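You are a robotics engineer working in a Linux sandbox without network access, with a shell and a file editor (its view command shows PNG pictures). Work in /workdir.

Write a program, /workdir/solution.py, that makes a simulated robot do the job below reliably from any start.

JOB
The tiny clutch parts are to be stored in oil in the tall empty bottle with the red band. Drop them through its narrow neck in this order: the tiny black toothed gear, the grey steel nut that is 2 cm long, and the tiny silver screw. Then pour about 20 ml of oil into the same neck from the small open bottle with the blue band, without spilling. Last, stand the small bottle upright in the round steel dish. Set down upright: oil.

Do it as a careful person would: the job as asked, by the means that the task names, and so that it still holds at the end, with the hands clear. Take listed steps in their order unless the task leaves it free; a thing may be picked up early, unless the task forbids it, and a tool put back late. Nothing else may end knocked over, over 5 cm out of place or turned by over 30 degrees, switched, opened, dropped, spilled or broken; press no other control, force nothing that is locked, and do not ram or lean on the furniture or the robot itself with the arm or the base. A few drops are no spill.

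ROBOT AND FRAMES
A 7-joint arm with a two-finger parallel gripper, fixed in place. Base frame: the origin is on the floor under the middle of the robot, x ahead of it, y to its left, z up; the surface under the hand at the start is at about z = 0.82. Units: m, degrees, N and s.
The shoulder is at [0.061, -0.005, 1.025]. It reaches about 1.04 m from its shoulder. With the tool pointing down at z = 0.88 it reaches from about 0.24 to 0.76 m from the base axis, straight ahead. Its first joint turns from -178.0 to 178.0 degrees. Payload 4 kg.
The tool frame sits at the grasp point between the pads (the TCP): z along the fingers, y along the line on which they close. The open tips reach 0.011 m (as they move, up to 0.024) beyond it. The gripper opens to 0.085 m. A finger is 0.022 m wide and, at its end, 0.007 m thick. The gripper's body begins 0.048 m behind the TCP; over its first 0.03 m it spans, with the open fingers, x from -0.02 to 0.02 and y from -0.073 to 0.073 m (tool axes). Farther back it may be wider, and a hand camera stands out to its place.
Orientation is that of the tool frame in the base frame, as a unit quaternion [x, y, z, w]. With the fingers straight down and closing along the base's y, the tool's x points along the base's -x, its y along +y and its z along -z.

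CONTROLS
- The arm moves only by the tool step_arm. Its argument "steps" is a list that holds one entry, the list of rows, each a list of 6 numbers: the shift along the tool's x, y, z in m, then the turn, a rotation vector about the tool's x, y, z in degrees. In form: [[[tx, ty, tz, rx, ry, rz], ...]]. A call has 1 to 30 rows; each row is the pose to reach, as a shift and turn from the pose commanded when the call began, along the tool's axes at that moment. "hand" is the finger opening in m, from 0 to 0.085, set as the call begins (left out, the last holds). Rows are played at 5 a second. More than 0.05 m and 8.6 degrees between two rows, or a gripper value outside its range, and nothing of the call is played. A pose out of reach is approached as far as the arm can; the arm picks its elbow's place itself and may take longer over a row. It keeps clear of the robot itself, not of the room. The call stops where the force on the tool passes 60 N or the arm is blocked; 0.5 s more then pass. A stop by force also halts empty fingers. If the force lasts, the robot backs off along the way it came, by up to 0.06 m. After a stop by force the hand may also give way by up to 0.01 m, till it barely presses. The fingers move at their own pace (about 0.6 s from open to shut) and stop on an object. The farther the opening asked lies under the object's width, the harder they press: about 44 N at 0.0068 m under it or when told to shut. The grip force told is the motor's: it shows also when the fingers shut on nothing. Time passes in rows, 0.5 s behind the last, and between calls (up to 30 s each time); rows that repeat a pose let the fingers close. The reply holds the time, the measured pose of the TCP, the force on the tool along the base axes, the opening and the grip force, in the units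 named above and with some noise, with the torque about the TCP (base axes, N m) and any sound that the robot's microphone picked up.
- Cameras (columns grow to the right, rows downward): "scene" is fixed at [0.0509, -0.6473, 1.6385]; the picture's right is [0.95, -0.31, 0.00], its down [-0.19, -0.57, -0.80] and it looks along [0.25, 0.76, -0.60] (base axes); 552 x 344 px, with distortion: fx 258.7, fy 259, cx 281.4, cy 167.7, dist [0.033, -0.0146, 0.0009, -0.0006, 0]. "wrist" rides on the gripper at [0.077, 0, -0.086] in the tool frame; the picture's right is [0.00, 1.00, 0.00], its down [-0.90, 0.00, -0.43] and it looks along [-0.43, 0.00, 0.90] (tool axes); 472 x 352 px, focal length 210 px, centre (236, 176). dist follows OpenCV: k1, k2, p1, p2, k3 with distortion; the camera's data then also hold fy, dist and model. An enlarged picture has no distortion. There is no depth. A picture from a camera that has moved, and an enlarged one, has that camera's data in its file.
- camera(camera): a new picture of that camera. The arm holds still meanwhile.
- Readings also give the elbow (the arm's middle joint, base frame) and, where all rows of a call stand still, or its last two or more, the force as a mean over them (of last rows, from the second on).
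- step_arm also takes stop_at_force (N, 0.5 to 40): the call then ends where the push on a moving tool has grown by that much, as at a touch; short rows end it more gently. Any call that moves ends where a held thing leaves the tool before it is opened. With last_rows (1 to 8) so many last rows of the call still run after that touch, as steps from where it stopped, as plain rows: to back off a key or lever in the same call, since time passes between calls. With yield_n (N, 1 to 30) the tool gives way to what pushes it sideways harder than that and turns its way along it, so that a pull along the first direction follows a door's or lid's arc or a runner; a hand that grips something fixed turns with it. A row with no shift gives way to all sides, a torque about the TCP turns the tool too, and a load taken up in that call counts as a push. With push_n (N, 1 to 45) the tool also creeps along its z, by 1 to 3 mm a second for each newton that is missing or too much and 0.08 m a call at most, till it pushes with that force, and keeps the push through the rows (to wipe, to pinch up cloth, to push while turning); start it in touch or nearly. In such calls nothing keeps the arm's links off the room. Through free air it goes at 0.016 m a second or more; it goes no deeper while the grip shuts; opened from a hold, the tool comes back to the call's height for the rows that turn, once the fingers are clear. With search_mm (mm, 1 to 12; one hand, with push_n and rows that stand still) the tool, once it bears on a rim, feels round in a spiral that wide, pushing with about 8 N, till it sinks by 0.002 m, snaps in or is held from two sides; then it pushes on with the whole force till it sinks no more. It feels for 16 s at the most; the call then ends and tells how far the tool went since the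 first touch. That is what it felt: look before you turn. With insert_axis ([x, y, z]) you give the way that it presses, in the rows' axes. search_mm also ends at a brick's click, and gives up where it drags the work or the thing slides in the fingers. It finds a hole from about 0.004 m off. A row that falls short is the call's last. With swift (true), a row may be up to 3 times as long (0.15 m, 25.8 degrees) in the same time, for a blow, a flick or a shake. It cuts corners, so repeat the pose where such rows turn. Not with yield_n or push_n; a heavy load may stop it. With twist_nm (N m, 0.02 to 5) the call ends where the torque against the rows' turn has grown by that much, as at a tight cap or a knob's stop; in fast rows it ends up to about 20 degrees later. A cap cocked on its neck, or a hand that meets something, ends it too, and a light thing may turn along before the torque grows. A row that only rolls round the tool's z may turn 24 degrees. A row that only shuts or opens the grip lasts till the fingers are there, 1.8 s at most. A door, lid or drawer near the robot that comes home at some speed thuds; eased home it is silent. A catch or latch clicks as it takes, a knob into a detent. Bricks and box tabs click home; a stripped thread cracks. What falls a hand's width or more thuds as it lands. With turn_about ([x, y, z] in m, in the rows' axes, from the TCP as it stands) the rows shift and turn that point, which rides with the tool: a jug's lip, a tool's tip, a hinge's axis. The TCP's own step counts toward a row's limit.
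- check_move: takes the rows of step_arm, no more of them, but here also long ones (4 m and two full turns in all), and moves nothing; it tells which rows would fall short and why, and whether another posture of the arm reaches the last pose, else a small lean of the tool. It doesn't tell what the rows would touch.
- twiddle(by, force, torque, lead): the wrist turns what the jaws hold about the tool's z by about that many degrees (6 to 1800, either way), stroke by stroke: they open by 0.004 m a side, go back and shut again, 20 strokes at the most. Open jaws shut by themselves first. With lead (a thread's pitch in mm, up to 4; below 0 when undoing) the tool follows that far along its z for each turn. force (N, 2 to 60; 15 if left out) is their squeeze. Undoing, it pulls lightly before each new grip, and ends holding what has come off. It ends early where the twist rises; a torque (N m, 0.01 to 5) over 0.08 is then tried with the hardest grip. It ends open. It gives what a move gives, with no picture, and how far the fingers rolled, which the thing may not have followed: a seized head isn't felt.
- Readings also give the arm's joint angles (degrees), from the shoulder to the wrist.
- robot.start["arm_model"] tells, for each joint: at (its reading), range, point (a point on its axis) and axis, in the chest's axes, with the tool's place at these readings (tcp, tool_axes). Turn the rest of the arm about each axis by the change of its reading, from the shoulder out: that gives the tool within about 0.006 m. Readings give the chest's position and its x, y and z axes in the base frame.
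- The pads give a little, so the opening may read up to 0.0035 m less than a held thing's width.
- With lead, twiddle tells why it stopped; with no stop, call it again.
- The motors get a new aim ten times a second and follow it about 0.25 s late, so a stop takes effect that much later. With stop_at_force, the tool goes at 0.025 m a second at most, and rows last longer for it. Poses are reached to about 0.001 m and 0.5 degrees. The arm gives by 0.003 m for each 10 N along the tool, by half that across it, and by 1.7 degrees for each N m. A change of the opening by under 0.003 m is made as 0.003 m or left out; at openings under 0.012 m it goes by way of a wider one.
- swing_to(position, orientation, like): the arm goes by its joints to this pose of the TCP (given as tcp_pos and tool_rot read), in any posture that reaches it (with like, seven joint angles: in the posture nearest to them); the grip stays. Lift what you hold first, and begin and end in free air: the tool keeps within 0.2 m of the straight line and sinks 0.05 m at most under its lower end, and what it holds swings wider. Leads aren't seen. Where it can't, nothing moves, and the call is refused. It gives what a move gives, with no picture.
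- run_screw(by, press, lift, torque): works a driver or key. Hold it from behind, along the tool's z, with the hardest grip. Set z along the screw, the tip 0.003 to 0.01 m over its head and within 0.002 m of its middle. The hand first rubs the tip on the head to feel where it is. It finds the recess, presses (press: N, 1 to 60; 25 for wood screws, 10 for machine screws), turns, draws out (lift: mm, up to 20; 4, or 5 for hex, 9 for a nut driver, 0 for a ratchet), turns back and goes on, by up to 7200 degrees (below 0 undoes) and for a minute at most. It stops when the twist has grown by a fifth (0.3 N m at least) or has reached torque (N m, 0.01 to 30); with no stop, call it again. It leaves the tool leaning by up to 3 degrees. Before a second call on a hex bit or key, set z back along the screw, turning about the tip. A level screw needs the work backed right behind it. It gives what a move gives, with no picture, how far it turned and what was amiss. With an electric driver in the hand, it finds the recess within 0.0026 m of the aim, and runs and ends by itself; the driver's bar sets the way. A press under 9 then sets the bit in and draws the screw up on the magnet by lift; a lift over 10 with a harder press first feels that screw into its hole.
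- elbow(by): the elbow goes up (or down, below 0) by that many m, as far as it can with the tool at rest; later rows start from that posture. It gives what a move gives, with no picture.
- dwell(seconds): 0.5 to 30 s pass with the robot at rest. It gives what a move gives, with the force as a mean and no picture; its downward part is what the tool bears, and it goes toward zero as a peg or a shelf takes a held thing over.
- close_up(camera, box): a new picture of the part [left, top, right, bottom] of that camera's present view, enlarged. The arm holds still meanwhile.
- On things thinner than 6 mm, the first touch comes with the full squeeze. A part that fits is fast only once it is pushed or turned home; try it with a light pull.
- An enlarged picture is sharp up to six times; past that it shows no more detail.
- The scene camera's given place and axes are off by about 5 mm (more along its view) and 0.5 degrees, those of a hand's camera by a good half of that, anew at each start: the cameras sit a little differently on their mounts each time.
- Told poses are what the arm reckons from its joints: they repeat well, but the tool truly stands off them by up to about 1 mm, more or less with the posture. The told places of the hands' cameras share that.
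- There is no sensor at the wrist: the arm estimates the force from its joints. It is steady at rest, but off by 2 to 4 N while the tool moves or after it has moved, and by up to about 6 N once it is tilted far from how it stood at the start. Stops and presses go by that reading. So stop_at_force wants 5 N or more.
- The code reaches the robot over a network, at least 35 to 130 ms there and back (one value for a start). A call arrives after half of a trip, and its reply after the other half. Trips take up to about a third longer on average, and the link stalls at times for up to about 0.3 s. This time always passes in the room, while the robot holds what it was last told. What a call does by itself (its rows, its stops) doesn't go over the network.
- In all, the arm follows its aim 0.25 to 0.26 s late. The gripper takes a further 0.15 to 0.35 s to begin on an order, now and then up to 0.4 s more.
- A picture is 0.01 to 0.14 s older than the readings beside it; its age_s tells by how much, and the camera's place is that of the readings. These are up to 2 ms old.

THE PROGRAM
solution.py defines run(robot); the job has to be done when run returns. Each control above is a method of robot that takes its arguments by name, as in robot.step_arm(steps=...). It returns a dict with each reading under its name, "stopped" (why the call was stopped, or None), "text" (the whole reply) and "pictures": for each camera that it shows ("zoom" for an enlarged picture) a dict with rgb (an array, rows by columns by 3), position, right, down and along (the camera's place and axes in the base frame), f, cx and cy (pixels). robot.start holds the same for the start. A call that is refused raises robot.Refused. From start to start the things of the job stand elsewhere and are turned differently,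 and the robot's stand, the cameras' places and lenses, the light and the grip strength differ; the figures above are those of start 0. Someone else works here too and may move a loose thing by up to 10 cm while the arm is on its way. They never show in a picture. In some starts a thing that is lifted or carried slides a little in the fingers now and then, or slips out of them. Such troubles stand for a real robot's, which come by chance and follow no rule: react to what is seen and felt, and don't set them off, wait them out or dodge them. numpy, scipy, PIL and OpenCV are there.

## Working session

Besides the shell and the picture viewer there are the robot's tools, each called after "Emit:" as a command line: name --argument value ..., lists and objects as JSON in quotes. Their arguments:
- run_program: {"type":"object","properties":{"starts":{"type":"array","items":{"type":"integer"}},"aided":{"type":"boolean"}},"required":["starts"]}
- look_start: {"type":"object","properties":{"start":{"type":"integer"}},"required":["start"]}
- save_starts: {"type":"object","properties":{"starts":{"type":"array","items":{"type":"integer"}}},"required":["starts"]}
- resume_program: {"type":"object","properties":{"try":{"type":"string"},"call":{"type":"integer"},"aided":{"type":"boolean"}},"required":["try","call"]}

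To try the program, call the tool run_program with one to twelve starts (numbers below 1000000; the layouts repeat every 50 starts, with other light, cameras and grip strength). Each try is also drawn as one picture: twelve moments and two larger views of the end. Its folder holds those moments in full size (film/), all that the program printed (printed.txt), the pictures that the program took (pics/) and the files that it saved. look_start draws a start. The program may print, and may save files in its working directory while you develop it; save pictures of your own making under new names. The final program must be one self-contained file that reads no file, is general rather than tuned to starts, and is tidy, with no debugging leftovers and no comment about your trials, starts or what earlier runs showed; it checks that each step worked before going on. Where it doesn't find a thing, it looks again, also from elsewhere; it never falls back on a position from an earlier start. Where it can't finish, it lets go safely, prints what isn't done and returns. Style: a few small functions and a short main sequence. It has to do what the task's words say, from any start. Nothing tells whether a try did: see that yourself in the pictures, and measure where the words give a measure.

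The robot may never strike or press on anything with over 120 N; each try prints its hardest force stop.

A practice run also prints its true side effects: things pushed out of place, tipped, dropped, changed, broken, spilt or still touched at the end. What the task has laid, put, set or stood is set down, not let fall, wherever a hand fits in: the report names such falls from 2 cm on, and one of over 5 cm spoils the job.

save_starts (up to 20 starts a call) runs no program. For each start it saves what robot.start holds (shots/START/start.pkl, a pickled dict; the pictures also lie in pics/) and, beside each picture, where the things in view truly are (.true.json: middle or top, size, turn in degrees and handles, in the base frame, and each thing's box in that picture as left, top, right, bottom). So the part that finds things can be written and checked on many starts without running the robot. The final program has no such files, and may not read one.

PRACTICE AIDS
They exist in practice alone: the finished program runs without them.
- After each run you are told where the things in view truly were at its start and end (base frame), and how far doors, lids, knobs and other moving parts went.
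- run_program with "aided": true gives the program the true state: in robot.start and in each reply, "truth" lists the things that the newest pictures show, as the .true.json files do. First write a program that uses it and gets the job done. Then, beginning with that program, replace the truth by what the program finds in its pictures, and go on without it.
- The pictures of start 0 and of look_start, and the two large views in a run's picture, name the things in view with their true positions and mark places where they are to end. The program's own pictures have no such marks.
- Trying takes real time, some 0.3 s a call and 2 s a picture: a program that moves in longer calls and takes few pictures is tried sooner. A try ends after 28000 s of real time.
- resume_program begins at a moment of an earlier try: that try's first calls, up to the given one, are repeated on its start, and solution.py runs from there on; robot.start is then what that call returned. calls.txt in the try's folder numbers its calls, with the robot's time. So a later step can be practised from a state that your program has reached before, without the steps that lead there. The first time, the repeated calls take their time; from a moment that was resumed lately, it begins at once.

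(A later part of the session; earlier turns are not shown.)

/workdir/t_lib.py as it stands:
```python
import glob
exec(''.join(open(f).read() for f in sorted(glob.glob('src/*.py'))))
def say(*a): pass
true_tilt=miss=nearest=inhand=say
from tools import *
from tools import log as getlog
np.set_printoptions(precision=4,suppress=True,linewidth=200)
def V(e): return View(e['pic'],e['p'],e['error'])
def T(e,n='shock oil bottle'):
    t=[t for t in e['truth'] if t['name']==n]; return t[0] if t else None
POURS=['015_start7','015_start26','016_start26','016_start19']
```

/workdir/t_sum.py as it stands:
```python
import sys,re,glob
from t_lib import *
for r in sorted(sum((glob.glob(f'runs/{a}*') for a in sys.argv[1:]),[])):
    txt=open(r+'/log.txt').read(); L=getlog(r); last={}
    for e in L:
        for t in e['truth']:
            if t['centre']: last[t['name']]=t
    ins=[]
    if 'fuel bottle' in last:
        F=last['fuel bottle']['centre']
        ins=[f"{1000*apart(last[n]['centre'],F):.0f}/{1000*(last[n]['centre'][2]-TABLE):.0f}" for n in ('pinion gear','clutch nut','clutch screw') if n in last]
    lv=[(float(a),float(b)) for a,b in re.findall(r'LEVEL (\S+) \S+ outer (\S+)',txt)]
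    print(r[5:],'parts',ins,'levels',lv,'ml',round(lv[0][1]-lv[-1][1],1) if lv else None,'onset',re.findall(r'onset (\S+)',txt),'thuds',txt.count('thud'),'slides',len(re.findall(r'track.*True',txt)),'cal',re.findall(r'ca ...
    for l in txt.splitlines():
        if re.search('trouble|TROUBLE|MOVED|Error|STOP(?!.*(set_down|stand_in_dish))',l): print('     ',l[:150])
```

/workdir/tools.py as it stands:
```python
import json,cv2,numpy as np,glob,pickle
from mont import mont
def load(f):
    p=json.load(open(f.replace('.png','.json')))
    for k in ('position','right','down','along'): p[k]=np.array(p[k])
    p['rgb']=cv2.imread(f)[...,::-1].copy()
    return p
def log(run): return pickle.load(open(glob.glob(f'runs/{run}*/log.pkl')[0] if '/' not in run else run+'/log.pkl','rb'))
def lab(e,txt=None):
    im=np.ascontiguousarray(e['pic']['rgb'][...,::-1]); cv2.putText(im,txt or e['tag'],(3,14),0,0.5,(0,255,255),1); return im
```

Emit:
run_program --starts '[52,55,72,53,20,21,23,24,25,26,28,29]' --aided true

```text
start 52: the program ran to its end; ended at 421 s after 328 calls; force stops 0; side effects: none; picture: runs/024_start52/film.png
truly, at the start (base frame, m): fuel bottle middle [0.506, -0.175, 0.904], turned 87.0 degrees; shock oil bottle middle [0.515, 0.304, 0.864], turned 9.0 degrees; steel parts dish middle [0.577, -0.294, 0.832], turned -14.0 degrees
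truly, at the end (base frame, m): fuel bottle middle [0.506, -0.175, 0.904], turned 87.0 degrees; shock oil bottle middle [0.579, -0.292, 0.868], turned 68.0 degrees; steel parts dish middle [0.577, -0.294, 0.832], turned -14.0 degrees; nitro engine middle [0.702, -0.087, 0.865], turned -110.0 degrees; bench scale middle [0.78, -0.365, 0.829], turned -90.0 degrees; shop rag middle [0.662, -0.567, 0.823], its own corners [[0.558, -0.469, 0.823], [0.563, -0.666, 0.823], [0.761, -0.662, 0.824], [0.756, -0.465, 0.823]], 100% lying open; clutch shoe middle [0.667, 0.096, 0.822], turned -51.0 degrees
truly, parts that move: rear left suspension arm turns from 0 (shut) to 4 (open) degrees: -0 at the start, -0 to -0 on the way, -0 at the end; rear belt pulley turns from 0 (shut) to 360 (open) degrees: 1.9 at the start, 1.9 to 1.9 on the way, 1.9 at the end; brake lever turns from 0 (shut) to 25 (open) degrees: -0 at the start, -0 to -0 on the way, -0 at the end; front left suspension arm turns from 0 (shut) to 4 (open) degrees: -0 at the start, -0 to -0 on the way, -0 at the end; front belt pulley turns from 0 (shut) to 360 (open) degrees: 1.4 at the start, 1.4 to 1.4 on the way, 1.4 at the end; tank lid turns from 0 (shut) to 85 (open) degrees: -0 at the start, -0 to -0 on the way, -0 at the end; front right suspension arm turns from 0 (shut) to 4 (open) degrees: -0 at the start, -0 to -0 on the way, -0 at the end; bench scale tare button slides from 0 (shut) to 2 (open) mm: -0 at the start, -0 to -0 on the way, -0 at the end

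start 55: the program ran to its end; ended at 315 s after 261 calls; force stops 0; side effects: none; picture: runs/024_start55/film.png
truly, at the start (base frame, m): fuel bottle middle [0.385, -0.138, 0.904], turned -173.0 degrees; shock oil bottle middle [0.439, 0.208, 0.864], turned -44.0 degrees; steel parts dish middle [0.56, -0.159, 0.832], turned -2.0 degrees
truly, at the end (base frame, m): fuel bottle middle [0.385, -0.138, 0.904], turned -173.0 degrees; shock oil bottle middle [0.56, -0.159, 0.868], turned -88.0 degrees; steel parts dish middle [0.56, -0.159, 0.832], turned -2.0 degrees; nitro engine middle [0.702, -0.137, 0.865], turned -110.0 degrees; clutch shoe middle [0.667, 0.046, 0.822], turned -51.0 degrees; thrust ring middle [0.692, 0.034, 0.821], turned -90.0 degrees; cup washer middle [0.683, 0.051, 0.821], turned -90.0 degrees; clutch shoe middle [0.669, 0.072, 0.822], turned -54.0 degrees; rear foam wheel middle [0.759, 0.004, 0.85], turned -57.0 degrees; clutch bell middle [0.722, 0.058, 0.833], turned -90.0 degrees; flywheel middle [0.695, 0.096, 0.826], turned -54.0 degrees; rear belt pulley middle [0.767, 0.057, 0.852], turned to 1.9 degrees (shut 0.0, open 360.0); exhaust coupler middle [0.681, 0.133, 0.833], turned -90.0 degrees; rear left suspension arm middle [0.783, 0.021, 0.839], turned to -0.0 degrees (shut 0.0, open 4.0); exhaust coupler middle [0.667, 0.15, 0.833], turned -90.0 degrees; exhaust coupler middle [0.655, 0.165, 0.833], turned -90.0 degrees
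truly, parts that move: front belt pulley turns from 0 (shut) to 360 (open) degrees: 1.4 at the start, 1.4 to 1.4 on the way, 1.4 at the end; rear belt pulley turns from 0 (shut) to 360 (open) degrees: 1.9 at the start, 1.9 to 1.9 on the way, 1.9 at the end; front left suspension arm turns from 0 (shut) to 4 (open) degrees: -0 at the start, -0 to -0 on the way, -0 at the end; front left tie rod turns from -20 (shut) to 20 (open) degrees: 0 at the start, 0 to 0 on the way, 0 at the end; tank lid turns from 0 (shut) to 85 (open) degrees: -0 at the start, -0 to -0 on the way, -0 at the end; rear left suspension arm turns from 0 (shut) to 4 (open) degrees: -0 at the start, -0 to -0 on the way, -0 at the end; brake lever turns from 0 (shut) to 25 (open) degrees: -0 at the start, -0 to -0 on the way, -0 at the end; front left steering knuckle turns from -18 (shut) to 18 (open) degrees: -0 at the start, -0 to -0 on the way, -0 at the end

start 72: the program ran to its end; ended at 375 s after 291 calls; force stops 0; side effects: none; picture: runs/024_start72/film.png
truly, at the start (base frame, m): fuel bottle middle [0.519, -0.031, 0.904], turned -173.0 degrees; shock oil bottle middle [0.314, 0.006, 0.864], turned 54.0 degrees; steel parts dish middle [0.564, -0.385, 0.832], turned -48.0 degrees; front foam wheel middle [0.616, 0.223, 0.85], turned -57.0 degrees
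truly, at the end (base frame, m): fuel bottle middle [0.519, -0.031, 0.904], turned -173.0 degrees; shock oil bottle middle [0.564, -0.387, 0.868], turned -14.0 degrees; steel parts dish middle [0.564, -0.385, 0.832], turned -48.0 degrees; bench scale tare button middle [0.694, -0.47, 0.839], slid to -0.0 (shut 0.0, open 0.002); nitro engine middle [0.702, -0.137, 0.865], turned -110.0 degrees; bench scale middle [0.78, -0.415, 0.829], turned -90.0 degrees; shop rag middle [0.662, -0.617, 0.823], its own corners [[0.558, -0.519, 0.823], [0.563, -0.716, 0.823], [0.761, -0.712, 0.824], [0.756, -0.515, 0.823]], 100% lying open; tyre sander switch middle [0.916, -0.375, 0.888], slid to 0.0 (shut 0.0, open 0.012)
truly, parts that move: front belt pulley turns from 0 (shut) to 360 (open) degrees: 1.4 at the start, 1.4 to 1.4 on the way, 1.4 at the end; rear belt pulley turns from 0 (shut) to 360 (open) degrees: 1.9 at the start, 1.9 to 1.9 on the way, 1.9 at the end; rear left suspension arm turns from 0 (shut) to 4 (open) degrees: -0 at the start, -0 to -0 on the way, -0 at the end; front left suspension arm turns from 0 (shut) to 4 (open) degrees: -0 at the start, -0 to -0 on the way, -0 at the end; tank lid turns from 0 (shut) to 85 (open) degrees: -0 at the start, -0 to -0 on the way, -0 at the end; bench scale tare button slides from 0 (shut) to 2 (open) mm: -0 at the start, -0 to -0 on the way, -0 at the end; tyre sander switch slides from 0 (shut) to 12 (open) mm: 0 at the start, 0 to 0 on the way, 0 at the end; front left tie rod turns from -20 (shut) to 20 (open) degrees: 0 at the start, 0 to 0 on the way, 0 at the end

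start 53: the program ran to its end; ended at 374 s after 305 calls; force stops 0; side effects: none; picture: runs/024_start53/film.png
truly, at the start (base frame, m): fuel bottle middle [0.473, 0.177, 0.904], turned -148.0 degrees; shock oil bottle middle [0.385, 0.199, 0.864], turned -162.0 degrees; steel parts dish middle [0.612, -0.254, 0.832], turned 69.0 degrees
truly, at the end (base frame, m): fuel bottle middle [0.473, 0.177, 0.904], turned -148.0 degrees; shock oil bottle middle [0.614, -0.253, 0.868], turned 143.0 degrees; steel parts dish middle [0.612, -0.254, 0.832], turned 69.0 degrees; nitro engine middle [0.752, -0.137, 0.865], turned -110.0 degrees; clutch shoe middle [0.717, 0.046, 0.822], turned -51.0 degrees; thrust ring middle [0.742, 0.034, 0.821], turned -90.0 degrees; rear foam wheel middle [0.809, 0.004, 0.85], turned -57.0 degrees; cup washer middle [0.733, 0.051, 0.821], turned -90.0 degrees; bench scale middle [0.83, -0.415, 0.829], turned -90.0 degrees; clutch shoe middle [0.719, 0.073, 0.822], turned -54.0 degrees; clutch bell middle [0.772, 0.058, 0.833], turned -90.0 degrees; rear left suspension arm middle [0.833, 0.021, 0.839], turned to -0.0 degrees (shut 0.0, open 4.0); rear belt pulley middle [0.817, 0.058, 0.852], turned to 1.9 degrees (shut 0.0, open 360.0); flywheel middle [0.745, 0.097, 0.826], turned -54.0 degrees
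truly, parts that move: front left suspension arm turns from 0 (shut) to 4 (open) degrees: -0 at the start, -0 to -0 on the way, -0 at the end; tank lid turns from 0 (shut) to 85 (open) degrees: -0 at the start, -0 to -0 on the way, -0 at the end; front right suspension arm turns from 0 (shut) to 4 (open) degrees: -0 at the start, -0 to -0 on the way, -0 at the end; front right steering knuckle turns from -18 (shut) to 18 (open) degrees: -0 at the start, -0 to -0 on the way, -0 at the end; rear belt pulley turns from 0 (shut) to 360 (open) degrees: 1.9 at the start, 1.9 to 1.9 on the way, 1.9 at the end; bench scale tare button slides from 0 (shut) to 2 (open) mm: -0 at the start, -0 to -0 on the way, -0 at the end; rear left suspension arm turns from 0 (shut) to 4 (open) degrees: -0 at the start, -0 to -0 on the way, -0 at the end; front belt pulley turns from 0 (shut) to 360 (open) degrees: 1.4 at the start, 1.4 to 1.4 on the way, 1.4 at the end

start 20: the program ran to its end; ended at 411 s after 323 calls; force stops 0; side effects: none; picture: runs/024_start20/film.png
truly, at the start (base frame, m): fuel bottle middle [0.409, 0.092, 0.904], turned -46.0 degrees; shock oil bottle middle [0.571, 0.353, 0.864], turned 66.0 degrees; steel parts dish middle [0.592, -0.29, 0.832], turned 36.0 degrees
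truly, at the end (base frame, m): fuel bottle middle [0.409, 0.092, 0.904], turned -46.0 degrees; shock oil bottle middle [0.591, -0.287, 0.868], turned 2.0 degrees; steel parts dish middle [0.592, -0.29, 0.832], turned 36.0 degrees; nitro engine middle [0.752, -0.137, 0.865], turned -110.0 degrees; bench scale tare button middle [0.744, -0.47, 0.839], slid to -0.0 (shut 0.0, open 0.002); bench scale middle [0.83, -0.415, 0.829], turned -90.0 degrees
truly, parts that move: tank lid turns from 0 (shut) to 85 (open) degrees: -0 at the start, -0 to -0 on the way, -0 at the end; rear belt pulley turns from 0 (shut) to 360 (open) degrees: 1.9 at the start, 1.9 to 1.9 on the way, 1.9 at the end; front left steering knuckle turns from -18 (shut) to 18 (open) degrees: -0 at the start, -0 to -0 on the way, -0 at the end; front left tie rod turns from -20 (shut) to 20 (open) degrees: 0 at the start, 0 to 0 on the way, 0 at the end; front belt pulley turns from 0 (shut) to 360 (open) degrees: 1.4 at the start, 1.4 to 1.4 on the way, 1.4 at the end; front left suspension arm turns from 0 (shut) to 4 (open) degrees: -0 at the start, -0 to -0 on the way, -0 at the end; front right suspension arm turns from 0 (shut) to 4 (open) degrees: -0 at the start, -0 to -0 on the way, -0 at the end; front right steering knuckle turns from -18 (shut) to 18 (open) degrees: -0 at the start, -0 to -0 on the way, -0 at the end

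start 21: the program ran to its end; ended at 587 s after 439 calls; force stops 0; side effects: none; picture: runs/024_start21/film.png
truly, at the start (base frame, m): fuel bottle middle [0.436, -0.185, 0.904], turned -72.0 degrees; shock oil bottle middle [0.436, 0.354, 0.864], turned -64.0 degrees; steel parts dish middle [0.592, -0.298, 0.832], turned 146.0 degrees
truly, at the end (base frame, m): fuel bottle middle [0.436, -0.185, 0.904], turned -72.0 degrees; shock oil bottle middle [0.592, -0.298, 0.868], turned -130.0 degrees; steel parts dish middle [0.592, -0.298, 0.832], turned 146.0 degrees; nitro engine middle [0.752, -0.137, 0.865], turned -110.0 degrees; bench scale middle [0.83, -0.415, 0.829], turned -90.0 degrees; clutch shoe middle [0.717, 0.046, 0.822], turned -51.0 degrees; rear foam wheel middle [0.809, 0.004, 0.85], turned -57.0 degrees; clutch shoe middle [0.719, 0.073, 0.822], turned -54.0 degrees
truly, parts that move: rear belt pulley turns from 0 (shut) to 360 (open) degrees: 1.9 at the start, 1.9 to 1.9 on the way, 1.9 at the end; tank lid turns from 0 (shut) to 85 (open) degrees: -0 at the start, -0 to -0 on the way, -0 at the end; front left suspension arm turns from 0 (shut) to 4 (open) degrees: -0 at the start, -0 to -0 on the way, -0 at the end; front right suspension arm turns from 0 (shut) to 4 (open) degrees: -0 at the start, -0 to -0 on the way, -0 at the end; bench scale tare button slides from 0 (shut) to 2 (open) mm: -0 at the start, -0 to -0 on the way, -0 at the end; rear left suspension arm turns from 0 (shut) to 4 (open) degrees: -0 at the start, -0 to -0 on the way, -0 at the end; front belt pulley turns from 0 (shut) to 360 (open) degrees: 1.4 at the start, 1.4 to 1.4 on the way, 1.4 at the end; front left tie rod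 turns from -20 (shut) to 20 (open) degrees: 0 at the start, 0 to 0 on the way, 0 at the end

start 23: the program ran to its end; ended at 377 s after 320 calls; force stops 0; side effects: none; picture: runs/024_start23/film.png
truly, at the start (base frame, m): fuel bottle middle [0.317, 0.024, 0.904], turned -16.0 degrees; shock oil bottle middle [0.516, 0.248, 0.864], turned 165.0 degrees; steel parts dish middle [0.566, -0.208, 0.832], turned -75.0 degrees; front foam wheel middle [0.616, 0.173, 0.85], turned -57.0 degrees; front left suspension arm middle [0.652, 0.189, 0.841], turned to -0.0 degrees (shut 0.0, open 4.0)
truly, at the end (base frame, m): fuel bottle middle [0.317, 0.024, 0.904], turned -16.0 degrees; shock oil bottle middle [0.567, -0.208, 0.868], turned 118.0 degrees; steel parts dish middle [0.566, -0.208, 0.832], turned -75.0 degrees; nitro engine middle [0.702, -0.187, 0.865], turned -110.0 degrees; clutch shoe middle [0.667, -0.004, 0.822], turned -51.0 degrees; thrust ring middle [0.692, -0.016, 0.821], turned -90.0 degrees; cup washer middle [0.683, 0.001, 0.821], turned -90.0 degrees; clutch shoe middle [0.669, 0.022, 0.822], turned -54.0 degrees; rear foam wheel middle [0.759, -0.046, 0.85], turned -57.0 degrees; clutch bell middle [0.722, 0.008, 0.833], turned -90.0 degrees; flywheel middle [0.695, 0.046, 0.826], turned -54.0 degrees; exhaust coupler middle [0.681, 0.083, 0.833], turned -90.0 degrees; exhaust coupler middle [0.667, 0.1, 0.833], turned -90.0 degrees; exhaust coupler middle [0.655, 0.115, 0.833], turned -90.0 degrees; battery box lid middle [0.717, 0.11, 0.86], turned -57.0 degrees; front foam wheel middle [0.616, 0.173, 0.85], turned -57.0 degrees
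truly, parts that move: front left suspension arm turns from 0 (shut) to 4 (open) degrees: -0 at the start, -0 to -0 on the way, -0 at the end; front belt pulley turns from 0 (shut) to 360 (open) degrees: 1.4 at the start, 1.4 to 1.4 on the way, 1.4 at the end; tank lid turns from 0 (shut) to 85 (open) degrees: -0 at the start, -0 to -0 on the way, -0 at the end; front right suspension arm turns from 0 (shut) to 4 (open) degrees: -0 at the start, -0 to -0 on the way, -0 at the end; front left steering knuckle turns from -18 (shut) to 18 (open) degrees: -0 at the start, -0 to -0 on the way, -0 at the end; front left tie rod turns from -20 (shut) to 20 (open) degrees: 0 at the start, 0 to 0 on the way, 0 at the end; front left axle turns from 0 (shut) to 360 (open) degrees: -1 at the start, -1 to -1 on the way, -1 at the end; brake lever turns from 0 (shut) to 25 (open) degrees: -0 at the start, -0 to -0 on the way, -0 at the end

start 24: the program ran to its end; ended at 364 s after 271 calls; force stops 0; side effects: none; picture: runs/024_start24/film.png
truly, at the start (base frame, m): fuel bottle middle [0.375, -0.157, 0.904], turned -39.0 degrees; shock oil bottle middle [0.523, 0.338, 0.864], turned 70.0 degrees; steel parts dish middle [0.571, -0.363, 0.832], turned 172.0 degrees
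truly, at the end (base frame, m): fuel bottle middle [0.375, -0.156, 0.904], turned -39.0 degrees; shock oil bottle middle [0.571, -0.364, 0.868], turned -1.0 degrees; steel parts dish middle [0.571, -0.363, 0.832], turned 172.0 degrees; nitro engine middle [0.702, -0.187, 0.865], turned -110.0 degrees; bench scale tare button middle [0.694, -0.52, 0.839], slid to -0.0 (shut 0.0, open 0.002); bench scale middle [0.78, -0.465, 0.829], turned -90.0 degrees; clutch shoe middle [0.667, -0.004, 0.822], turned -51.0 degrees; rear foam wheel middle [0.759, -0.046, 0.85], turned -57.0 degrees; thrust ring middle [0.692, -0.016, 0.821], turned -90.0 degrees; clutch shoe middle [0.669, 0.022, 0.822], turned -54.0 degrees
truly, parts that move: front belt pulley turns from 0 (shut) to 360 (open) degrees: 1.4 at the start, 1.4 to 1.4 on the way, 1.4 at the end; rear belt pulley turns from 0 (shut) to 360 (open) degrees: 1.9 at the start, 1.9 to 1.9 on the way, 1.9 at the end; tank lid turns from 0 (shut) to 85 (open) degrees: -0 at the start, -0 to -0 on the way, -0 at the end; front left suspension arm turns from 0 (shut) to 4 (open) degrees: -0 at the start, -0 to -0 on the way, -0 at the end; rear left suspension arm turns from 0 (shut) to 4 (open) degrees: -0 at the start, -0 to -0 on the way, -0 at the end; front right suspension arm turns from 0 (shut) to 4 (open) degrees: -0 at the start, -0 to -0 on the way, -0 at the end; front right steering knuckle turns from -18 (shut) to 18 (open) degrees: -0 at the start, -0 to -0 on the way, -0 at the end; front left steering knuckle turns from -18 (shut) to 18 (open) degrees: -0 at the start, -0 to -0 on the way, -0 at the end

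start 25: the program ran to its end; ended at 343 s after 288 calls; force stops 0; side effects: none; picture: runs/024_start25/film.png
truly, at the start (base frame, m): fuel bottle middle [0.473, 0.041, 0.904], turned 155.0 degrees; shock oil bottle middle [0.426, 0.33, 0.864], turned -151.0 degrees; steel parts dish middle [0.542, -0.159, 0.832], turned 153.0 degrees
truly, at the end (base frame, m): fuel bottle middle [0.474, 0.04, 0.904], turned 155.0 degrees; shock oil bottle middle [0.543, -0.156, 0.868], turned -100.0 degrees; steel parts dish middle [0.542, -0.159, 0.832], turned 153.0 degrees; nitro engine middle [0.702, -0.137, 0.865], turned -110.0 degrees; clutch shoe middle [0.667, 0.046, 0.822], turned -51.0 degrees; thrust ring middle [0.692, 0.034, 0.821], turned -90.0 degrees; cup washer middle [0.683, 0.051, 0.821], turned -90.0 degrees; clutch shoe middle [0.669, 0.073, 0.822], turned -54.0 degrees; rear foam wheel middle [0.759, 0.004, 0.85], turned -57.0 degrees; clutch bell middle [0.722, 0.058, 0.833], turned -90.0 degrees; flywheel middle [0.695, 0.097, 0.826], turned -54.0 degrees; exhaust coupler middle [0.681, 0.133, 0.833], turned -90.0 degrees; rear belt pulley middle [0.767, 0.058, 0.852], turned to 1.9 degrees (shut 0.0, open 360.0); exhaust coupler middle [0.667, 0.15, 0.833], turned -90.0 degrees; rear left suspension arm middle [0.783, 0.021, 0.839], turned to -0.0 degrees (shut 0.0, open 4.0); exhaust coupler middle [0.655, 0.165, 0.833], turned -90.0 degrees
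truly, parts that move: front belt pulley turns from 0 (shut) to 360 (open) degrees: 1.4 at the start, 1.4 to 1.4 on the way, 1.4 at the end; front left suspension arm turns from 0 (shut) to 4 (open) degrees: -0 at the start, -0 to -0 on the way, -0 at the end; rear belt pulley turns from 0 (shut) to 360 (open) degrees: 1.9 at the start, 1.9 to 1.9 on the way, 1.9 at the end; tank lid turns from 0 (shut) to 85 (open) degrees: -0 at the start, -0 to -0 on the way, -0 at the end; rear left suspension arm turns from 0 (shut) to 4 (open) degrees: -0 at the start, -0 to -0 on the way, -0 at the end; front right suspension arm turns from 0 (shut) to 4 (open) degrees: -0 at the start, -0 to -0 on the way, -0 at the end; front right steering knuckle turns from -18 (shut) to 18 (open) degrees: -0 at the start, -0 to -0 on the way, -0 at the end; front left steering knuckle turns from -18 (shut) to 18 (open) degrees: -0 at the start, -0 to -0 on the way, -0 at the end

start 26: the program ran to its end; ended at 327 s after 268 calls; force stops 0; side effects: none; picture: runs/024_start26/film.png
truly, at the start (base frame, m): fuel bottle middle [0.426, -0.04, 0.904], turned 96.0 degrees; shock oil bottle middle [0.259, 0.1, 0.864], turned -99.0 degrees; steel parts dish middle [0.504, -0.242, 0.832], turned -80.0 degrees
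truly, at the end (base frame, m): fuel bottle middle [0.426, -0.04, 0.904], turned 96.0 degrees; shock oil bottle middle [0.504, -0.241, 0.868], turned -4.0 degrees; steel parts dish middle [0.504, -0.242, 0.832], turned -80.0 degrees; nitro engine middle [0.652, -0.137, 0.865], turned -110.0 degrees; clutch shoe middle [0.617, 0.046, 0.822], turned -51.0 degrees; thrust ring middle [0.642, 0.034, 0.821], turned -90.0 degrees; cup washer middle [0.633, 0.051, 0.821], turned -90.0 degrees; rear foam wheel middle [0.709, 0.004, 0.85], turned -57.0 degrees; clutch shoe middle [0.619, 0.072, 0.822], turned -54.0 degrees; clutch bell middle [0.672, 0.058, 0.833], turned -90.0 degrees; rear left suspension arm middle [0.733, 0.021, 0.839], turned to -0.0 degrees (shut 0.0, open 4.0); flywheel middle [0.645, 0.096, 0.826], turned -54.0 degrees; rear belt pulley middle [0.717, 0.057, 0.852], turned to 1.9 degrees (shut 0.0, open 360.0); exhaust coupler middle [0.631, 0.133, 0.833], turned -90.0 degrees
truly, parts that move: front belt pulley turns from 0 (shut) to 360 (open) degrees: 1.4 at the start, 1.4 to 1.4 on the way, 1.4 at the end; front left suspension arm turns from 0 (shut) to 4 (open) degrees: -0 at the start, -0 to -0 on the way, -0 at the end; rear belt pulley turns from 0 (shut) to 360 (open) degrees: 1.9 at the start, 1.9 to 1.9 on the way, 1.9 at the end; rear left suspension arm turns from 0 (shut) to 4 (open) degrees: -0 at the start, -0 to -0 on the way, -0 at the end; brake lever turns from 0 (shut) to 25 (open) degrees: -0 at the start, -0 to -0 on the way, -0 at the end; tank lid turns from 0 (shut) to 85 (open) degrees: -0 at the start, -0 to -0 on the way, -0 at the end; front left steering knuckle turns from -18 (shut) to 18 (open) degrees: -0 at the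 start, -0 to -0 on the way, -0 at the end; front left tie rod turns from -20 (shut) to 20 (open) degrees: 0 at the start, 0 to 0 on the way, 0 at the end

start 28: the program ran to its end; ended at 1185 s after 739 calls; force stops 0; side effects: none; picture: runs/024_start28/film.png
truly, at the start (base frame, m): fuel bottle middle [0.403, -0.119, 0.904], turned 55.0 degrees; shock oil bottle middle [0.496, 0.15, 0.864], turned -20.0 degrees; steel parts dish middle [0.547, -0.102, 0.832], turned 26.0 degrees
truly, at the end (base frame, m): fuel bottle middle [0.403, -0.119, 0.904], turned 55.0 degrees; shock oil bottle middle [0.496, 0.15, 0.864], turned -20.0 degrees; steel parts dish middle [0.547, -0.102, 0.832], turned 26.0 degrees
truly, parts that move: rear belt pulley turns from 0 (shut) to 360 (open) degrees: 1.9 at the start, 1.9 to 4.6 on the way, 2 at the end; front belt pulley turns from 0 (shut) to 360 (open) degrees: 1.4 at the start, 0.9 to 3.5 on the way, 1.5 at the end; rear left suspension arm turns from 0 (shut) to 4 (open) degrees: -0 at the start, -0 to -0 on the way, -0 at the end; front left suspension arm turns from 0 (shut) to 4 (open) degrees: -0 at the start, -0 to -0 on the way, -0 at the end; tank lid turns from 0 (shut) to 85 (open) degrees: -0 at the start, -0 to -0 on the way, -0 at the end; bench scale tare button slides from 0 (shut) to 2 (open) mm: -0 at the start, -0 to -0 on the way, -0 at the end; front left axle turns from 0 (shut) to 360 (open) degrees: -1 at the start, -2.5 to -0.7 on the way, -1.1 at the end; front right suspension arm turns from 0 (shut) to 4 (open) degrees: -0 at the start, -0 to -0 on the way, -0 at the end
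Stopped, as the nut was not found. Not done: drop in the nut, drop in the screw, pour the oil, stand the oil bottle in the dish.

start 29: the program ran to its end; ended at 338 s after 265 calls; force stops 0; side effects: none; picture: runs/024_start29/film.png
truly, at the start (base frame, m): fuel bottle middle [0.377, 0.039, 0.904], turned -151.0 degrees; shock oil bottle middle [0.4, 0.234, 0.864], turned 163.0 degrees; steel parts dish middle [0.549, -0.208, 0.832], turned 102.0 degrees; front foam wheel middle [0.616, 0.173, 0.85], turned -57.0 degrees
truly, at the end (base frame, m): fuel bottle middle [0.377, 0.039, 0.904], turned -151.0 degrees; shock oil bottle middle [0.55, -0.208, 0.868], turned 116.0 degrees; steel parts dish middle [0.549, -0.208, 0.832], turned 102.0 degrees; nitro engine middle [0.702, -0.187, 0.865], turned -110.0 degrees; clutch shoe middle [0.667, -0.004, 0.822], turned -51.0 degrees; thrust ring middle [0.692, -0.016, 0.821], turned -90.0 degrees; cup washer middle [0.683, 0.001, 0.821], turned -90.0 degrees; clutch shoe middle [0.669, 0.022, 0.822], turned -54.0 degrees; rear foam wheel middle [0.759, -0.046, 0.85], turned -57.0 degrees; clutch bell middle [0.722, 0.008, 0.833], turned -90.0 degrees; flywheel middle [0.695, 0.046, 0.826], turned -54.0 degrees; exhaust coupler middle [0.681, 0.083, 0.833], turned -90.0 degrees; rear belt pulley middle [0.767, 0.007, 0.852], turned to 1.9 degrees (shut 0.0, open 360.0); rear left suspension arm middle [0.783, -0.029, 0.839], turned to -0.0 degrees (shut 0.0, open 4.0); exhaust coupler middle [0.667, 0.1, 0.833], turned -90.0 degrees; exhaust coupler middle [0.655, 0.115, 0.833], turned -90.0 degrees
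truly, parts that move: front belt pulley turns from 0 (shut) to 360 (open) degrees: 1.4 at the start, 1.4 to 1.4 on the way, 1.4 at the end; front left suspension arm turns from 0 (shut) to 4 (open) degrees: -0 at the start, -0 to -0 on the way, -0 at the end; tank lid turns from 0 (shut) to 85 (open) degrees: -0 at the start, -0 to -0 on the way, -0 at the end; front right suspension arm turns from 0 (shut) to 4 (open) degrees: -0 at the start, -0 to -0 on the way, -0 at the end; rear belt pulley turns from 0 (shut) to 360 (open) degrees: 1.9 at the start, 1.9 to 1.9 on the way, 1.9 at the end; rear left suspension arm turns from 0 (shut) to 4 (open) degrees: -0 at the start, -0 to -0 on the way, -0 at the end; front left steering knuckle turns from -18 (shut) to 18 (open) degrees: -0 at the start, -0 to -0 on the way, -0 at the end; front left tie rod turns from -20 (shut) to 20 (open) degrees: 0 at the start, 0 to 0 on the way, 0 at the end
```

```bash
cd /workdir && python t_sum.py 024; head -70 runs/024_start28/log.txt | cut -c1-170
```

```text
024_start20 parts ['0/8', '2/23', '23/6'] levels [(51.25, 51.25), (33.0, 33.0)] ml 18.2 onset ['76'] thuds 3 slides 0 cal ['0.1003 6'] end 323 411.2
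        STOP 167 grip<pick<store_part<attempt stopped in row 1: the held thing left the tool; the commanded pose is  [0.631, 0.1175, 0.8485]
        trouble the screw was not caught
        MOVED 171 clutch screw [0.63, 0.116, 0.822] [0.63, 0.12, 0.822]
024_start21 parts ['1/8', '22/8', '19/6'] levels [(41.75, 41.75), (20.0, 20.0)] ml 21.8 onset ['84'] thuds 2 slides 2 cal ['0.1027 6'] end 439 586.7
        MOVED 106 clutch nut [0.719, 0.105, 0.83] [0.688, 0.147, 0.83]
        trouble the screw was not caught
        trouble the screw was not caught
      TROUBLE the arm did not get where it was sent
024_start23 parts ['10/8', '18/8', '8/6'] levels [(39.0, 39.0), (19.5, 19.5)] ml 19.5 onset ['84'] thuds 3 slides 2 cal ['0.1008 6'] end 320 376.6
        MOVED 87 clutch nut [0.669, 0.054, 0.83] [0.609, 0.086, 0.83]
        trouble the screw was not caught
024_start24 parts ['1/8', '18/8', '11/6'] levels [(52.5, 52.5), (33.0, 33.0)] ml 19.5 onset ['76'] thuds 3 slides 0 cal ['0.1117 6'] end 271 364
024_start25 parts ['2/8', '21/8', '26/8'] levels [(41.75, 41.75), (21.25, 21.25)] ml 20.5 onset ['82'] thuds 3 slides 0 cal ['0.09375 6'] end 288 342.8
        MOVED 109 pinion gear [0.473, 0.041, 0.828] [0.474, 0.038, 0.828]
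024_start26 parts ['1/8', '23/8', '22/6'] levels [(50.0, 50.0), (31.25, 31.25)] ml 18.8 onset ['77'] thuds 3 slides 1 cal ['0.1186 6'] end 268 326.6
024_start28 parts ['1/8', '404/10', '335/2'] levels [] ml None onset [] thuds 1 slides 0 cal ['0.09345 6'] end 739 1185
        MOVED 84 clutch nut [0.669, 0.154, 0.83] [0.614, 0.226, 0.83]
        STOP 97 play<pick<store_part<attempt stopped in row 10: the force on the tool changed by as much as was ask [0.6151, 0.2247, 0.8595]
        trouble the nut was not caught
        STOP 114 play<pick<store_part<attempt stopped in row 10: the force on the tool changed by as much as was ask [0.6148, 0.2241, 0.8592]
        trouble the nut was not caught
      TROUBLE the nut was not found
        STOP 261 play<pick<store_part<attempt stopped in row 9: the force on the tool changed by as much as was aske [0.6151, 0.225, 0.8595]
        trouble the nut was not caught
        STOP 278 play<pick<store_part<attempt stopped in row 11: the force on the tool changed by as much as was ask [0.6148, 0.2255, 0.8596]
        trouble the nut was not caught
      TROUBLE the nut was not found
        STOP 426 play<pick<store_part<attempt stopped in row 10: the force on the tool changed by as much as was ask [0.6154, 0.2251, 0.8597]
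        trouble the nut was not caught
        STOP 443 play<pick<store_part<attempt stopped in row 10: the force on the tool changed by as much as was ask [0.6155, 0.225, 0.8593]
        trouble the nut was not caught
      TROUBLE the nut was not found
        STOP 588 play<pick<store_part<attempt stopped in row 11: the force on the tool changed by as much as was ask [0.6153, 0.2241, 0.8593]
        trouble the nut was not caught
        STOP 605 play<pick<store_part<attempt stopped in row 10: the force on the tool changed by as much as was ask [0.6155, 0.2246, 0.8594]
        trouble the nut was not caught
      TROUBLE the nut was not found
024_start29 parts ['1/8', '10/14', '14/6'] levels [(44.0, 44.0), (23.5, 23.5)] ml 20.5 onset ['80'] thuds 3 slides 1 cal ['0.144 6'] end 265 337.4
024_start52 parts ['26/8', '0/14', '9/6'] levels [(50.25, 50.25), (32.25, 32.25)] ml 18.0 onset ['77'] thuds 3 slides 1 cal ['0.1082 6'] end 328 421.2
        trouble the screw was not caught
024_start53 parts ['1/8', '2/23', '13/6'] levels [(43.75, 43.75), (25.25, 25.25)] ml 18.5 onset ['83'] thuds 2 slides 0 cal ['0.1032 6'] end 305 374.1
024_start55 parts ['1/8', '10/8', '18/6'] levels [(47.0, 47.0), (27.75, 27.75)] ml 19.2 onset ['79'] thuds 3 slides 0 cal ['0.1373 6'] end 261 314.7
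024_start72 parts ['1/8', '11/14', '12/6'] levels [(52.0, 52.0), (33.75, 33.75)] ml 18.2 onset ['76'] thuds 3 slides 0 cal ['0.4895 6', '0.1453 6'] end 291 375.1
      TROUBLE the views of the tall bottle do not agree
STEP find the bottles and the dish 0
  sight tall bottle 1 [1.0063] 90 [-1.3 -0.7] -0.6
  sight tall bottle 1 [0.9658] 79 [-0.7 -1.3] -1.2
  sight tall bottle 1 [0.8429 0.4232] 84 [ 0.3 -1.3] -1.6
  sight tall bottle 1 [1.0067] 90 [ 0.1 -1.9] -0.9
  sight tall bottle 1 [1.0068] 90 [-0.7 -1.1] -0.3
  sight tall bottle 1 [1.0066] 90 [-0.5  0.5] -0.7
  sight tall bottle 1 [0.8575] 84 [-0.5  0. ] -1.7
calibration [ 1.7601 -0.4384 -0.7942 -4.0068 -1.0386 -0.6653] 0.09345 6
  sight tall bottle 1 [1.0061] 90 [-0.1 -0.6] 0.2
  sight oil bottle 1 [1.0078] 90 [ 0.5 -0.2] -0.5
  sight dish 1 [1.0064] 0 [ 0.  -0.8] 0
STEP drop in the gear 40.7
  blob gear [0.5799 0.1666] 9 5.8 [1.6  0.04 1.05] False clutch screw 0.6
  blob gear [0.6542 0.1387] 10 9.4 [1.55 0.91 0.21] True pinion gear 0.4
  pinch -10 90 0.006 0.0009 0.08448
  gripped gear 0.0088 37.8 [0.7958 0.3492 0.6   ] [-0.6, -0.5, 1.6]
  sight tall bottle 1 [0.8926] 86 [ 0.2 -0.5] -0.3
  drop 0.0088 pinion gear off neck [-1.  0. 89.]
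  heard 67 thud
  blob gear [ 0.214  -0.1177] 9.1 7.8 [2.07 0.02 0.54] False pinion gear 188.0
  blob gear [ 0.2468 -0.0642] 8.9 8 [1.65 0.01 0.52] False pinion gear 164.6
STEP drop in the nut 118.1
  MOVED 84 clutch nut [0.669, 0.154, 0.83] [0.614, 0.226, 0.83]
  blob nut [0.5802 0.1665] 9.2 5.6 [1.64 0.05 1.07] False clutch screw 0.5
  blob nut [0.6143 0.225 ] 11.1 10.6 [1.49 0.06 1.12] True clutch nut 1.0
  pinch 20 90 0 0.005932 0.07336
  STOP 97 play<pick<store_part<attempt stopped in row 10: the force on the tool changed by as much as was ask [0.6151, 0.2247, 0.8595]
  gripped nut 0.0148 0 [ 0.7513 -0.3366 10.    ] [-0.3, -1.4, 1.7]
  trouble the nut was not caught
  blob nut [0.5801 0.1666] 9 5.6 [1.61 0.05 1.02] False clutch screw 0.6
  blob nut [0.6144 0.2251] 11.1 10 [1.51 0.07 1.09] True clutch nut 0.9
  pinch 20 90 0 0.005454 0.07343
  STOP 114 play<pick<store_part<attempt stopped in row 10: the force on the tool changed by as much as was ask [0.6148, 0.2241, 0.8592]
  gripped nut 0.0148 0.1 [ 0.4189 -1.0404  9.7   ] [-1.0, -1.6, 1.9]
  trouble the nut was not caught
  blob nut [0.5798 0.1663] 9 6.4 [1.55 0.04 1.09] False clutch screw 0.4
  blob nut [0.6147 0.2251] 11.4 10.6 [1.5  0.07 1.08] True clutch nut 1.2
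  blob nut [0.6147 0.2252] 11.1 10.6 [1.53 0.05 1.07] True clutch nut 1.0
  blob nut [0.58   0.1666] 9.2 5.7 [1.59 0.05 1.07] False clutch screw 0.6
  blob nut [0.6178 0.2903] 17.7 3.8 [0.9  0.07 1.01] False front left steering knuckle 14.2
  blob nut [0.645  0.3278] 10.2 8.6 [0.88 0.02 0.96] False front left suspension arm 39.4
  blob nut [0.6444 0.342 ] 14.4 14.5 [1.4  0.02 1.09] False front left suspension arm 53.6
  blob nut [0.6572 0.2819] 23.7 13.1 [0.71 0.22 1.01] True front left suspension arm 8.8
  blob nut [0.6684 0.2333] 24.8 3.5 [2.27 0.06 1.08] False front belt pulley 4.5
  blob nut [0.6894 0.2001] 11.5 4.5 [1.7  0.09 0.98] False exhaust coupler 19.1
  blob nut [0.6771 0.3044] 16 3.3 [1.   0.15 1.43] False front left suspension arm 29.4
  blob nut [0.666  0.2319] 13 2.7 [2.9  0.07 1.01] False front belt pulley 7.1
  blob nut [0.7135 0.3361] 10.6 3.5 [1.29 0.05 0.98] False front right suspension arm 11.5
  blob nut [0.6543 0.2888] 24 13 [0.56 0.07 1.32] True front left suspension arm 2.3
  blob nut [0.6652 0.2343] 20.8 3.4 [2.23 0.04 1.05] False front belt pulley 6.4
  blob nut [0.7299 0.3282] 23.3 12.8 [0.98 0.09 1.12] True front right suspension arm 9.2
  blob nut [0.7404 0.3391] 13.2 3.1 [0.83 0.03 1.1 ] False front right suspension arm 15.7
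  blob nut [0.727  0.3323] 22.9 11.7 [0.83 0.05 0.95] True front right suspension arm 4.2
  blob nut [0.7644 0.2833] 26.6 2.9 [1.34 0.16 1.01] False body mount 34.2
  blob nut [0.6925 0.0834] 11.3 10.9 [2.15 0.   0.39] False thrust ring 0.8
  blob nut [0.6925 0.0832] 11.5 10.9 [2.15 0.   0.39] False thrust ring 1.0
  blob nut [ 0.6929 -0.42  ] 9.5 8 [1.36 0.01 1.  ] False bench scale tare button 1.1
  blob nut [ 0.6957 -0.4195] 9.4 8 [1.43 0.02 1.  ] False bench scale tare button 1.8
TROUBLE the nut was not found
  blob nut [0.5802 0.1663] 9 5.7 [1.62 0.04 1.03] False clutch screw 0.3
  blob nut [0.6147 0.2252] 11.6 10.8 [1.51 0.05 1.1 ] True clutch nut 1.1
  pinch 20 90 0 0.005932 0.07372
  STOP 261 play<pick<store_part<attempt stopped in row 9: the force on the tool changed by as much as was aske [0.6151, 0.225, 0.8595]
  gripped nut 0.0148 0.3 [ 0.3809 -0.1913 10.    ] [-0.7, -0.7, 0.5]
  trouble the nut was not caught
  blob nut [0.58   0.1665] 9.2 6 [1.65 0.05 1.06] False clutch screw 0.5
  blob nut [0.6144 0.2253] 10.6 10.1 [1.5  0.06 1.09] True clutch nut 0.8
  pinch 20 90 0 0.004795 0.07355
  STOP 278 play<pick<store_part<attempt stopped in row 11: the force on the tool changed by as much as was ask [0.6148, 0.2255, 0.8596]
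```

```bash
cd /workdir && cat t_show.py | head -30; python - <<'E'
from t_lib import *
L=getlog('runs/024_start28')
for e in L:
    if 80<e['n']<105: print(e['n'],e['tag'],e['p'],e['pic']['f'])
e=[e for e in L if 84<e['n']<97][0]
for t in e['truth']: print(t['name'],t['centre'],t.get('size'))
E
```

```text
from t_lib import *
import sys
run=sys.argv[1]; tags=sys.argv[2].split(','); cols=int(sys.argv[3]) if len(sys.argv)>3 else 3
L=getlog('runs/'+run)
ims=[lab(e,f"{e.get('n','')} {e['tag']}") for e in L if any(e['tag']==t or (t.endswith('*') and e['tag'].startswith(t[:-1])) or str(e.get('n',''))==t for t in tags)]
mont(ims,'m.png',cols,float(sys.argv[4]) if len(sys.argv)>4 else 1.0)
82 guesses<search<find_part<store_part [ 0.4597 -0.1003  1.0535] 523.0
84 guesses<search<find_part<store_part [0.5795 0.1219 1.054 ] 523.0
86 find_part<store_part<attempt [0.5079 0.1429 1.0532] 1249.8
88 find_part<store_part<attempt [0.5438 0.1968 1.0532] 1249.8
90 views_of<pick<store_part<attempt [0.5439 0.1965 1.0541] 1038.6
92 views_of<pick<store_part<attempt [0.5082 0.2856 1.0521] 1038.6
94 views_of<pick<store_part<attempt [0.5809 0.1075 1.0537] 1038.6
101 guesses<search<find_part<store_part [0.5443 0.1963 1.0533] 523.0
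103 find_part<store_part<attempt [0.5078 0.1435 1.0542] 1249.8
fuel bottle [0.403, -0.119, 0.904] [0.068, 0.068, 0.168]
clutch screw [0.58, 0.166, 0.822] [0.008, 0.006, 0.005]
shock oil bottle [0.496, 0.15, 0.864] [0.038, 0.038, 0.088]
steel parts dish [0.547, -0.102, 0.832] [0.116, 0.113, 0.025]
front foam wheel [0.616, 0.273, 0.85] [0.061, 0.061, 0.026]
exhaust coupler [0.655, 0.215, 0.833] [0.018, 0.018, 0.027]
exhaust coupler [0.668, 0.2, 0.833] [0.018, 0.018, 0.027]
clutch shoe [0.669, 0.122, 0.822] [0.023, 0.023, 0.005]
exhaust coupler [0.681, 0.183, 0.833] [0.018, 0.018, 0.027]
front belt pulley [0.671, 0.237, 0.842] None
clutch shoe [0.667, 0.096, 0.822] [0.023, 0.023, 0.005]
battery box lid [0.718, 0.21, 0.86] [0.062, 0.028, 0.013]
front left suspension arm [0.652, 0.289, 0.841] None
flywheel [0.695, 0.146, 0.826] [0.035, 0.034, 0.012]
clutch bell [0.722, 0.108, 0.833] [0.028, 0.028, 0.025]
tank lid [0.751, 0.245, 0.877] None
```

```bash
cd /workdir && python t_show.py 024_start28 "84,88,90,92,94,101" 3 1.0
```

```text
(no output)
```

View /workdir/m.png

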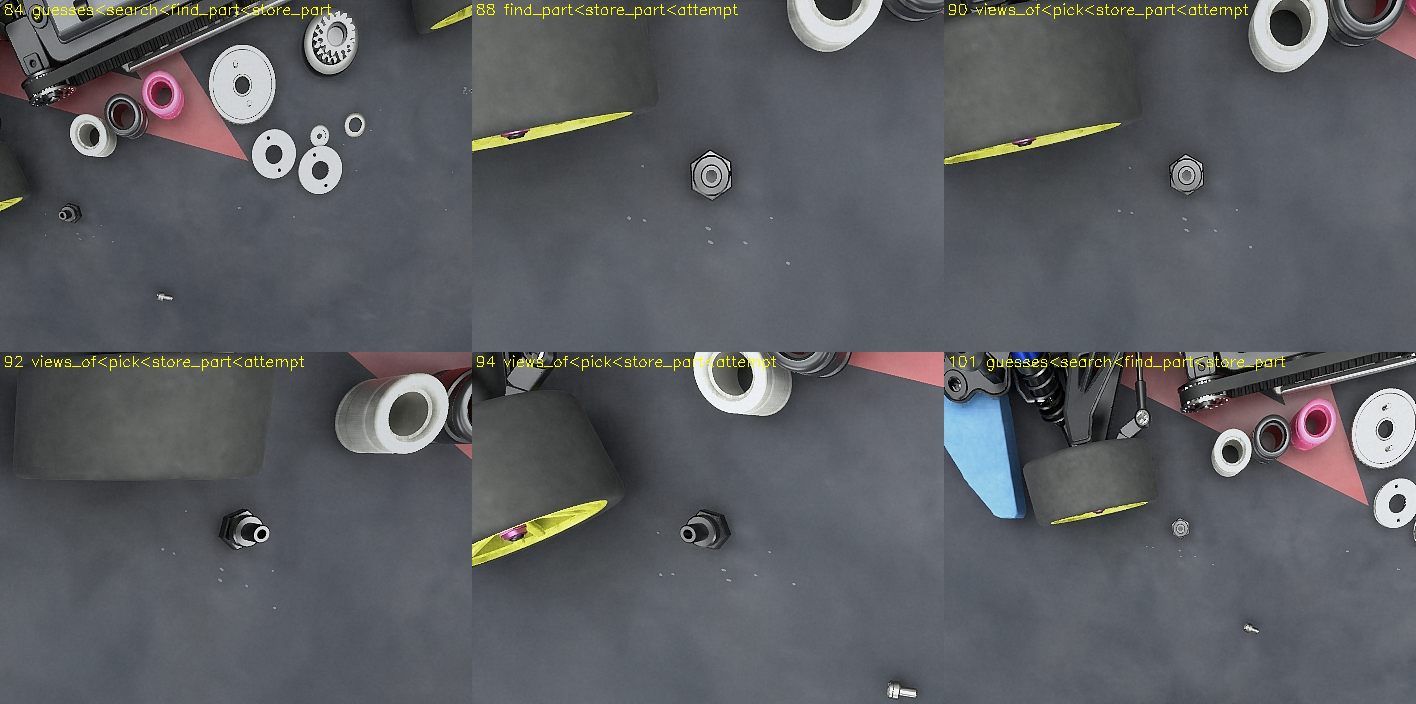

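```bash
cd /workdir && for s in 21 23 52 20; do echo == $s; sed -n '/STEP drop in the screw/,/STEP pour/p' runs/024_start$s/log.txt | grep -v False | cut -c1-190; done; grep -B6 -A6 TROUBLE runs/024_start21/log.txt | cut -c1-200 | tail -14; head -18 runs/024_start72/log.txt
```

```text
== 21
STEP drop in the screw 224
  blob screw [0.6294 0.1163] 9.1 5.7 [1.76 0.03 1.04] True clutch screw 0.7
  pinch -2.874 90 0 0.006118 0.2356
  gripped screw 0 21.1 [0.2912 1.4521 4.8   ] [-2.0, 0.4, 9.3]
  trouble the screw was not caught
  blob screw [0.6299 0.1169] 8.8 5.8 [1.8  0.02 1.02] True clutch screw 0.9
  pinch 0.7536 90 0 0.006359 0.2346
  gripped screw 0 20.7 [1.4517 1.9378 5.    ] [0.1, 1.1, 6.6]
  trouble the screw was not caught
  blob screw [0.6302 0.118 ] 8.9 6.2 [1.81 0.03 1.03] True clutch screw 0.8
  blob screw [0.6302 0.1178] 8.8 5.7 [1.82 0.02 1.01] True clutch screw 0.8
  blob screw [0.7234 0.2604] 10.8 3 [2.01 0.12 1.06] True front left suspension arm 30.3
  blob screw [0.735  0.2218] 9.4 2.9 [1.27 0.01 1.  ] True front left tie rod 15.5
  blob screw [0.7858 0.2435] 7.8 6.3 [1.3  0.02 0.98] True front right tie rod 19.6
  blob screw [0.8315 0.2304] 9.3 3.4 [1.41 0.13 1.01] True body mount 24.4
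TROUBLE the arm did not get where it was sent
  blob screw [0.6296 0.1174] 8.8 5.8 [1.76 0.02 1.02] True clutch screw 1.6
  pinch -3.944 90 0 0.006536 0.2345
  gripped screw 0.0089 30.6 [0.522  0.2402 1.    ] [-0.1, 0.4, 4.2]
  sight tall bottle 1 [0.8645] 80 [-0.5 -0.6] -0
  drop 0.0085 clutch screw off neck [ 3. -2. 91.]
  heard 289 thud
STEP pour the oil 463.3
== 23
STEP drop in the screw 180
  blob screw [0.5801 0.0673] 9 5.6 [1.59 0.02 1.03] True clutch screw 1.3
  pinch 0.4227 90 0 0.0063 0.1137
  gripped screw 0 26.1 [1.1045 0.0677 5.3   ] [1.3, 0.1, 7.4]
  trouble the screw was not caught
  blob screw [0.5804 0.0684] 9 5.4 [1.58 0.03 1.02] True clutch screw 0.7
  pinch -0.3346 90 0 0.0063 0.1131
  gripped screw 0.0087 31.8 [ 0.2914 -0.3572  1.2   ] [1.4, 1.4, 3.7]
  sight tall bottle 1 [0.9141] 88 [-0.3  0. ] -0.3
  drop 0.0087 clutch screw off neck [-1. -1. 91.]
  heard 166 thud
STEP pour the oil 257.4
== 52
STEP drop in the screw 233
  blob screw [0.5801 0.1669] 9 6.2 [1.57 0.03 1.03] True clutch screw 0.9
  pinch 0.5243 90 0 0.006 0.07671
  gripped screw 0 18.9 [ 1.2107 -1.6572  4.9   ] [-1.8, -2.3, 8.2]
  trouble the screw was not caught
  blob screw [0.5807 0.1646] 8.9 6 [1.6  0.03 1.03] True clutch screw 0.7
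  pinch -2.513 90 0 0.006118 0.08025
  gripped screw 0.0092 28.7 [-0.3219  0.5079  0.8   ] [-1.1, -1.5, 3.9]
  sight tall bottle 1 [0.819] 84 [-0.1  0.4] 0.4
  drop 0.0087 clutch screw off neck [  1.   0. 117.]
  heard 191 thud
STEP pour the oil 305.7
== 20
STEP drop in the screw 230.4
  blob screw [0.6297 0.1174] 8.8 5.6 [1.65 0.04 1.03] True clutch screw 1.4
  pinch -1.206 90 0 0.0063 0.1242
  STOP 167 grip<pick<store_part<attempt stopped in row 1: the held thing left the tool; the commanded pose is  [0.631, 0.1175, 0.8485]
  gripped screw 0 29 [1.346 0.099 5.3  ] [-0.3, -0.1, 0.3]
  trouble the screw was not caught
  MOVED 171 clutch screw [0.63, 0.116, 0.822] [0.63, 0.12, 0.822]
  blob screw [0.63   0.1208] 9 5.4 [1.71 0.04 1.04] True clutch screw 0.8
  pinch -1.837 90 0 0.0057 0.1248
  gripped screw 0.0092 35.7 [-0.1923  0.0641  1.1   ] [0.0, -0.4, 1.8]
  sight tall bottle 1 [0.9406] 87 [0.1 0.6] -0
  drop 0.0092 clutch screw off neck [ 0.  0. 92.]
  heard 191 thud
STEP pour the oil 300.1
  blob screw [0.7543 0.2336] 7.3 7.1 [2.45 0.02 0.92] False front left tie rod 37.7
  blob screw [0.7824 0.2428] 8.4 8.1 [1.15 0.02 1.05] False front right tie rod 20.9
  blob screw [0.7884 0.2647] 12.9 2.1 [1.25 0.17 1.04] False front right tie rod 1.7
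  blob screw [0.823  0.2839] 9.4 8.3 [0.87 0.03 0.91] False front foam wheel 34.9
  blob screw [0.8315 0.2304] 9.3 3.4 [1.41 0.13 1.01] True body mount 24.4
  blob screw [0.8194 0.2177] 10.4 9.9 [0.59 0.05 0.74] False receiver switch 26.7
TROUBLE the arm did not get where it was sent
  blob screw [0.6296 0.1174] 8.8 5.8 [1.76 0.02 1.02] True clutch screw 1.6
  pinch -3.944 90 0 0.006536 0.2345
  gripped screw 0.0089 30.6 [0.522  0.2402 1.    ] [-0.1, 0.4, 4.2]
  sight tall bottle 1 [0.8645] 80 [-0.5 -0.6] -0
  drop 0.0085 clutch screw off neck [ 3. -2. 91.]
  heard 289 thud
STEP find the bottles and the dish 0
  sight tall bottle 1 [1.007] 90 [-3.6  0.2] -7.5
  sight tall bottle 1 [0.9846] 81 [-2.2  0.2] -6.7
  sight tall bottle 1 [0.9001] 85 [-0.1 -0.8] -6.8
  sight tall bottle 1 [1.0076] 90 [-0.7 -3.2] -7.3
  sight tall bottle 1 [1.0072] 90 [-3.8  0.5] -7.1
  sight tall bottle 1 [1.0075] 90 [-0.5  3.5] -7.2
  sight tall bottle 1 [0.8973] 39 [-0.4 -0.7] -24.5
calibration [ 2.8603 -0.971  -8.4683  5.3114  3.9194  3.3821] 0.4895 6
TROUBLE the views of the tall bottle do not agree
  sight tall bottle 1 [1.0073] 90 [-3.7  0.3] -7.3
  sight tall bottle 1 [0.951] 76 [-2.3  0.4] -6.4
  sight tall bottle 1 [0.9523] 85 [ 0.  -0.6] -7.1
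  sight tall bottle 1 [1.0078] 90 [-0.6 -3.4] -7.2
  sight tall bottle 1 [1.0073] 90 [-4.1  0.4] -6.8
  sight tall bottle 1 [1.0069] 90 [-0.7  3.6] -7.4
  sight tall bottle 1 [0.904] 84 [-0.3  1. ] -6.6
calibration [ 3.09   -0.9009 -7.3736  4.6387  3.3455  0.3509] 0.1453 6
```

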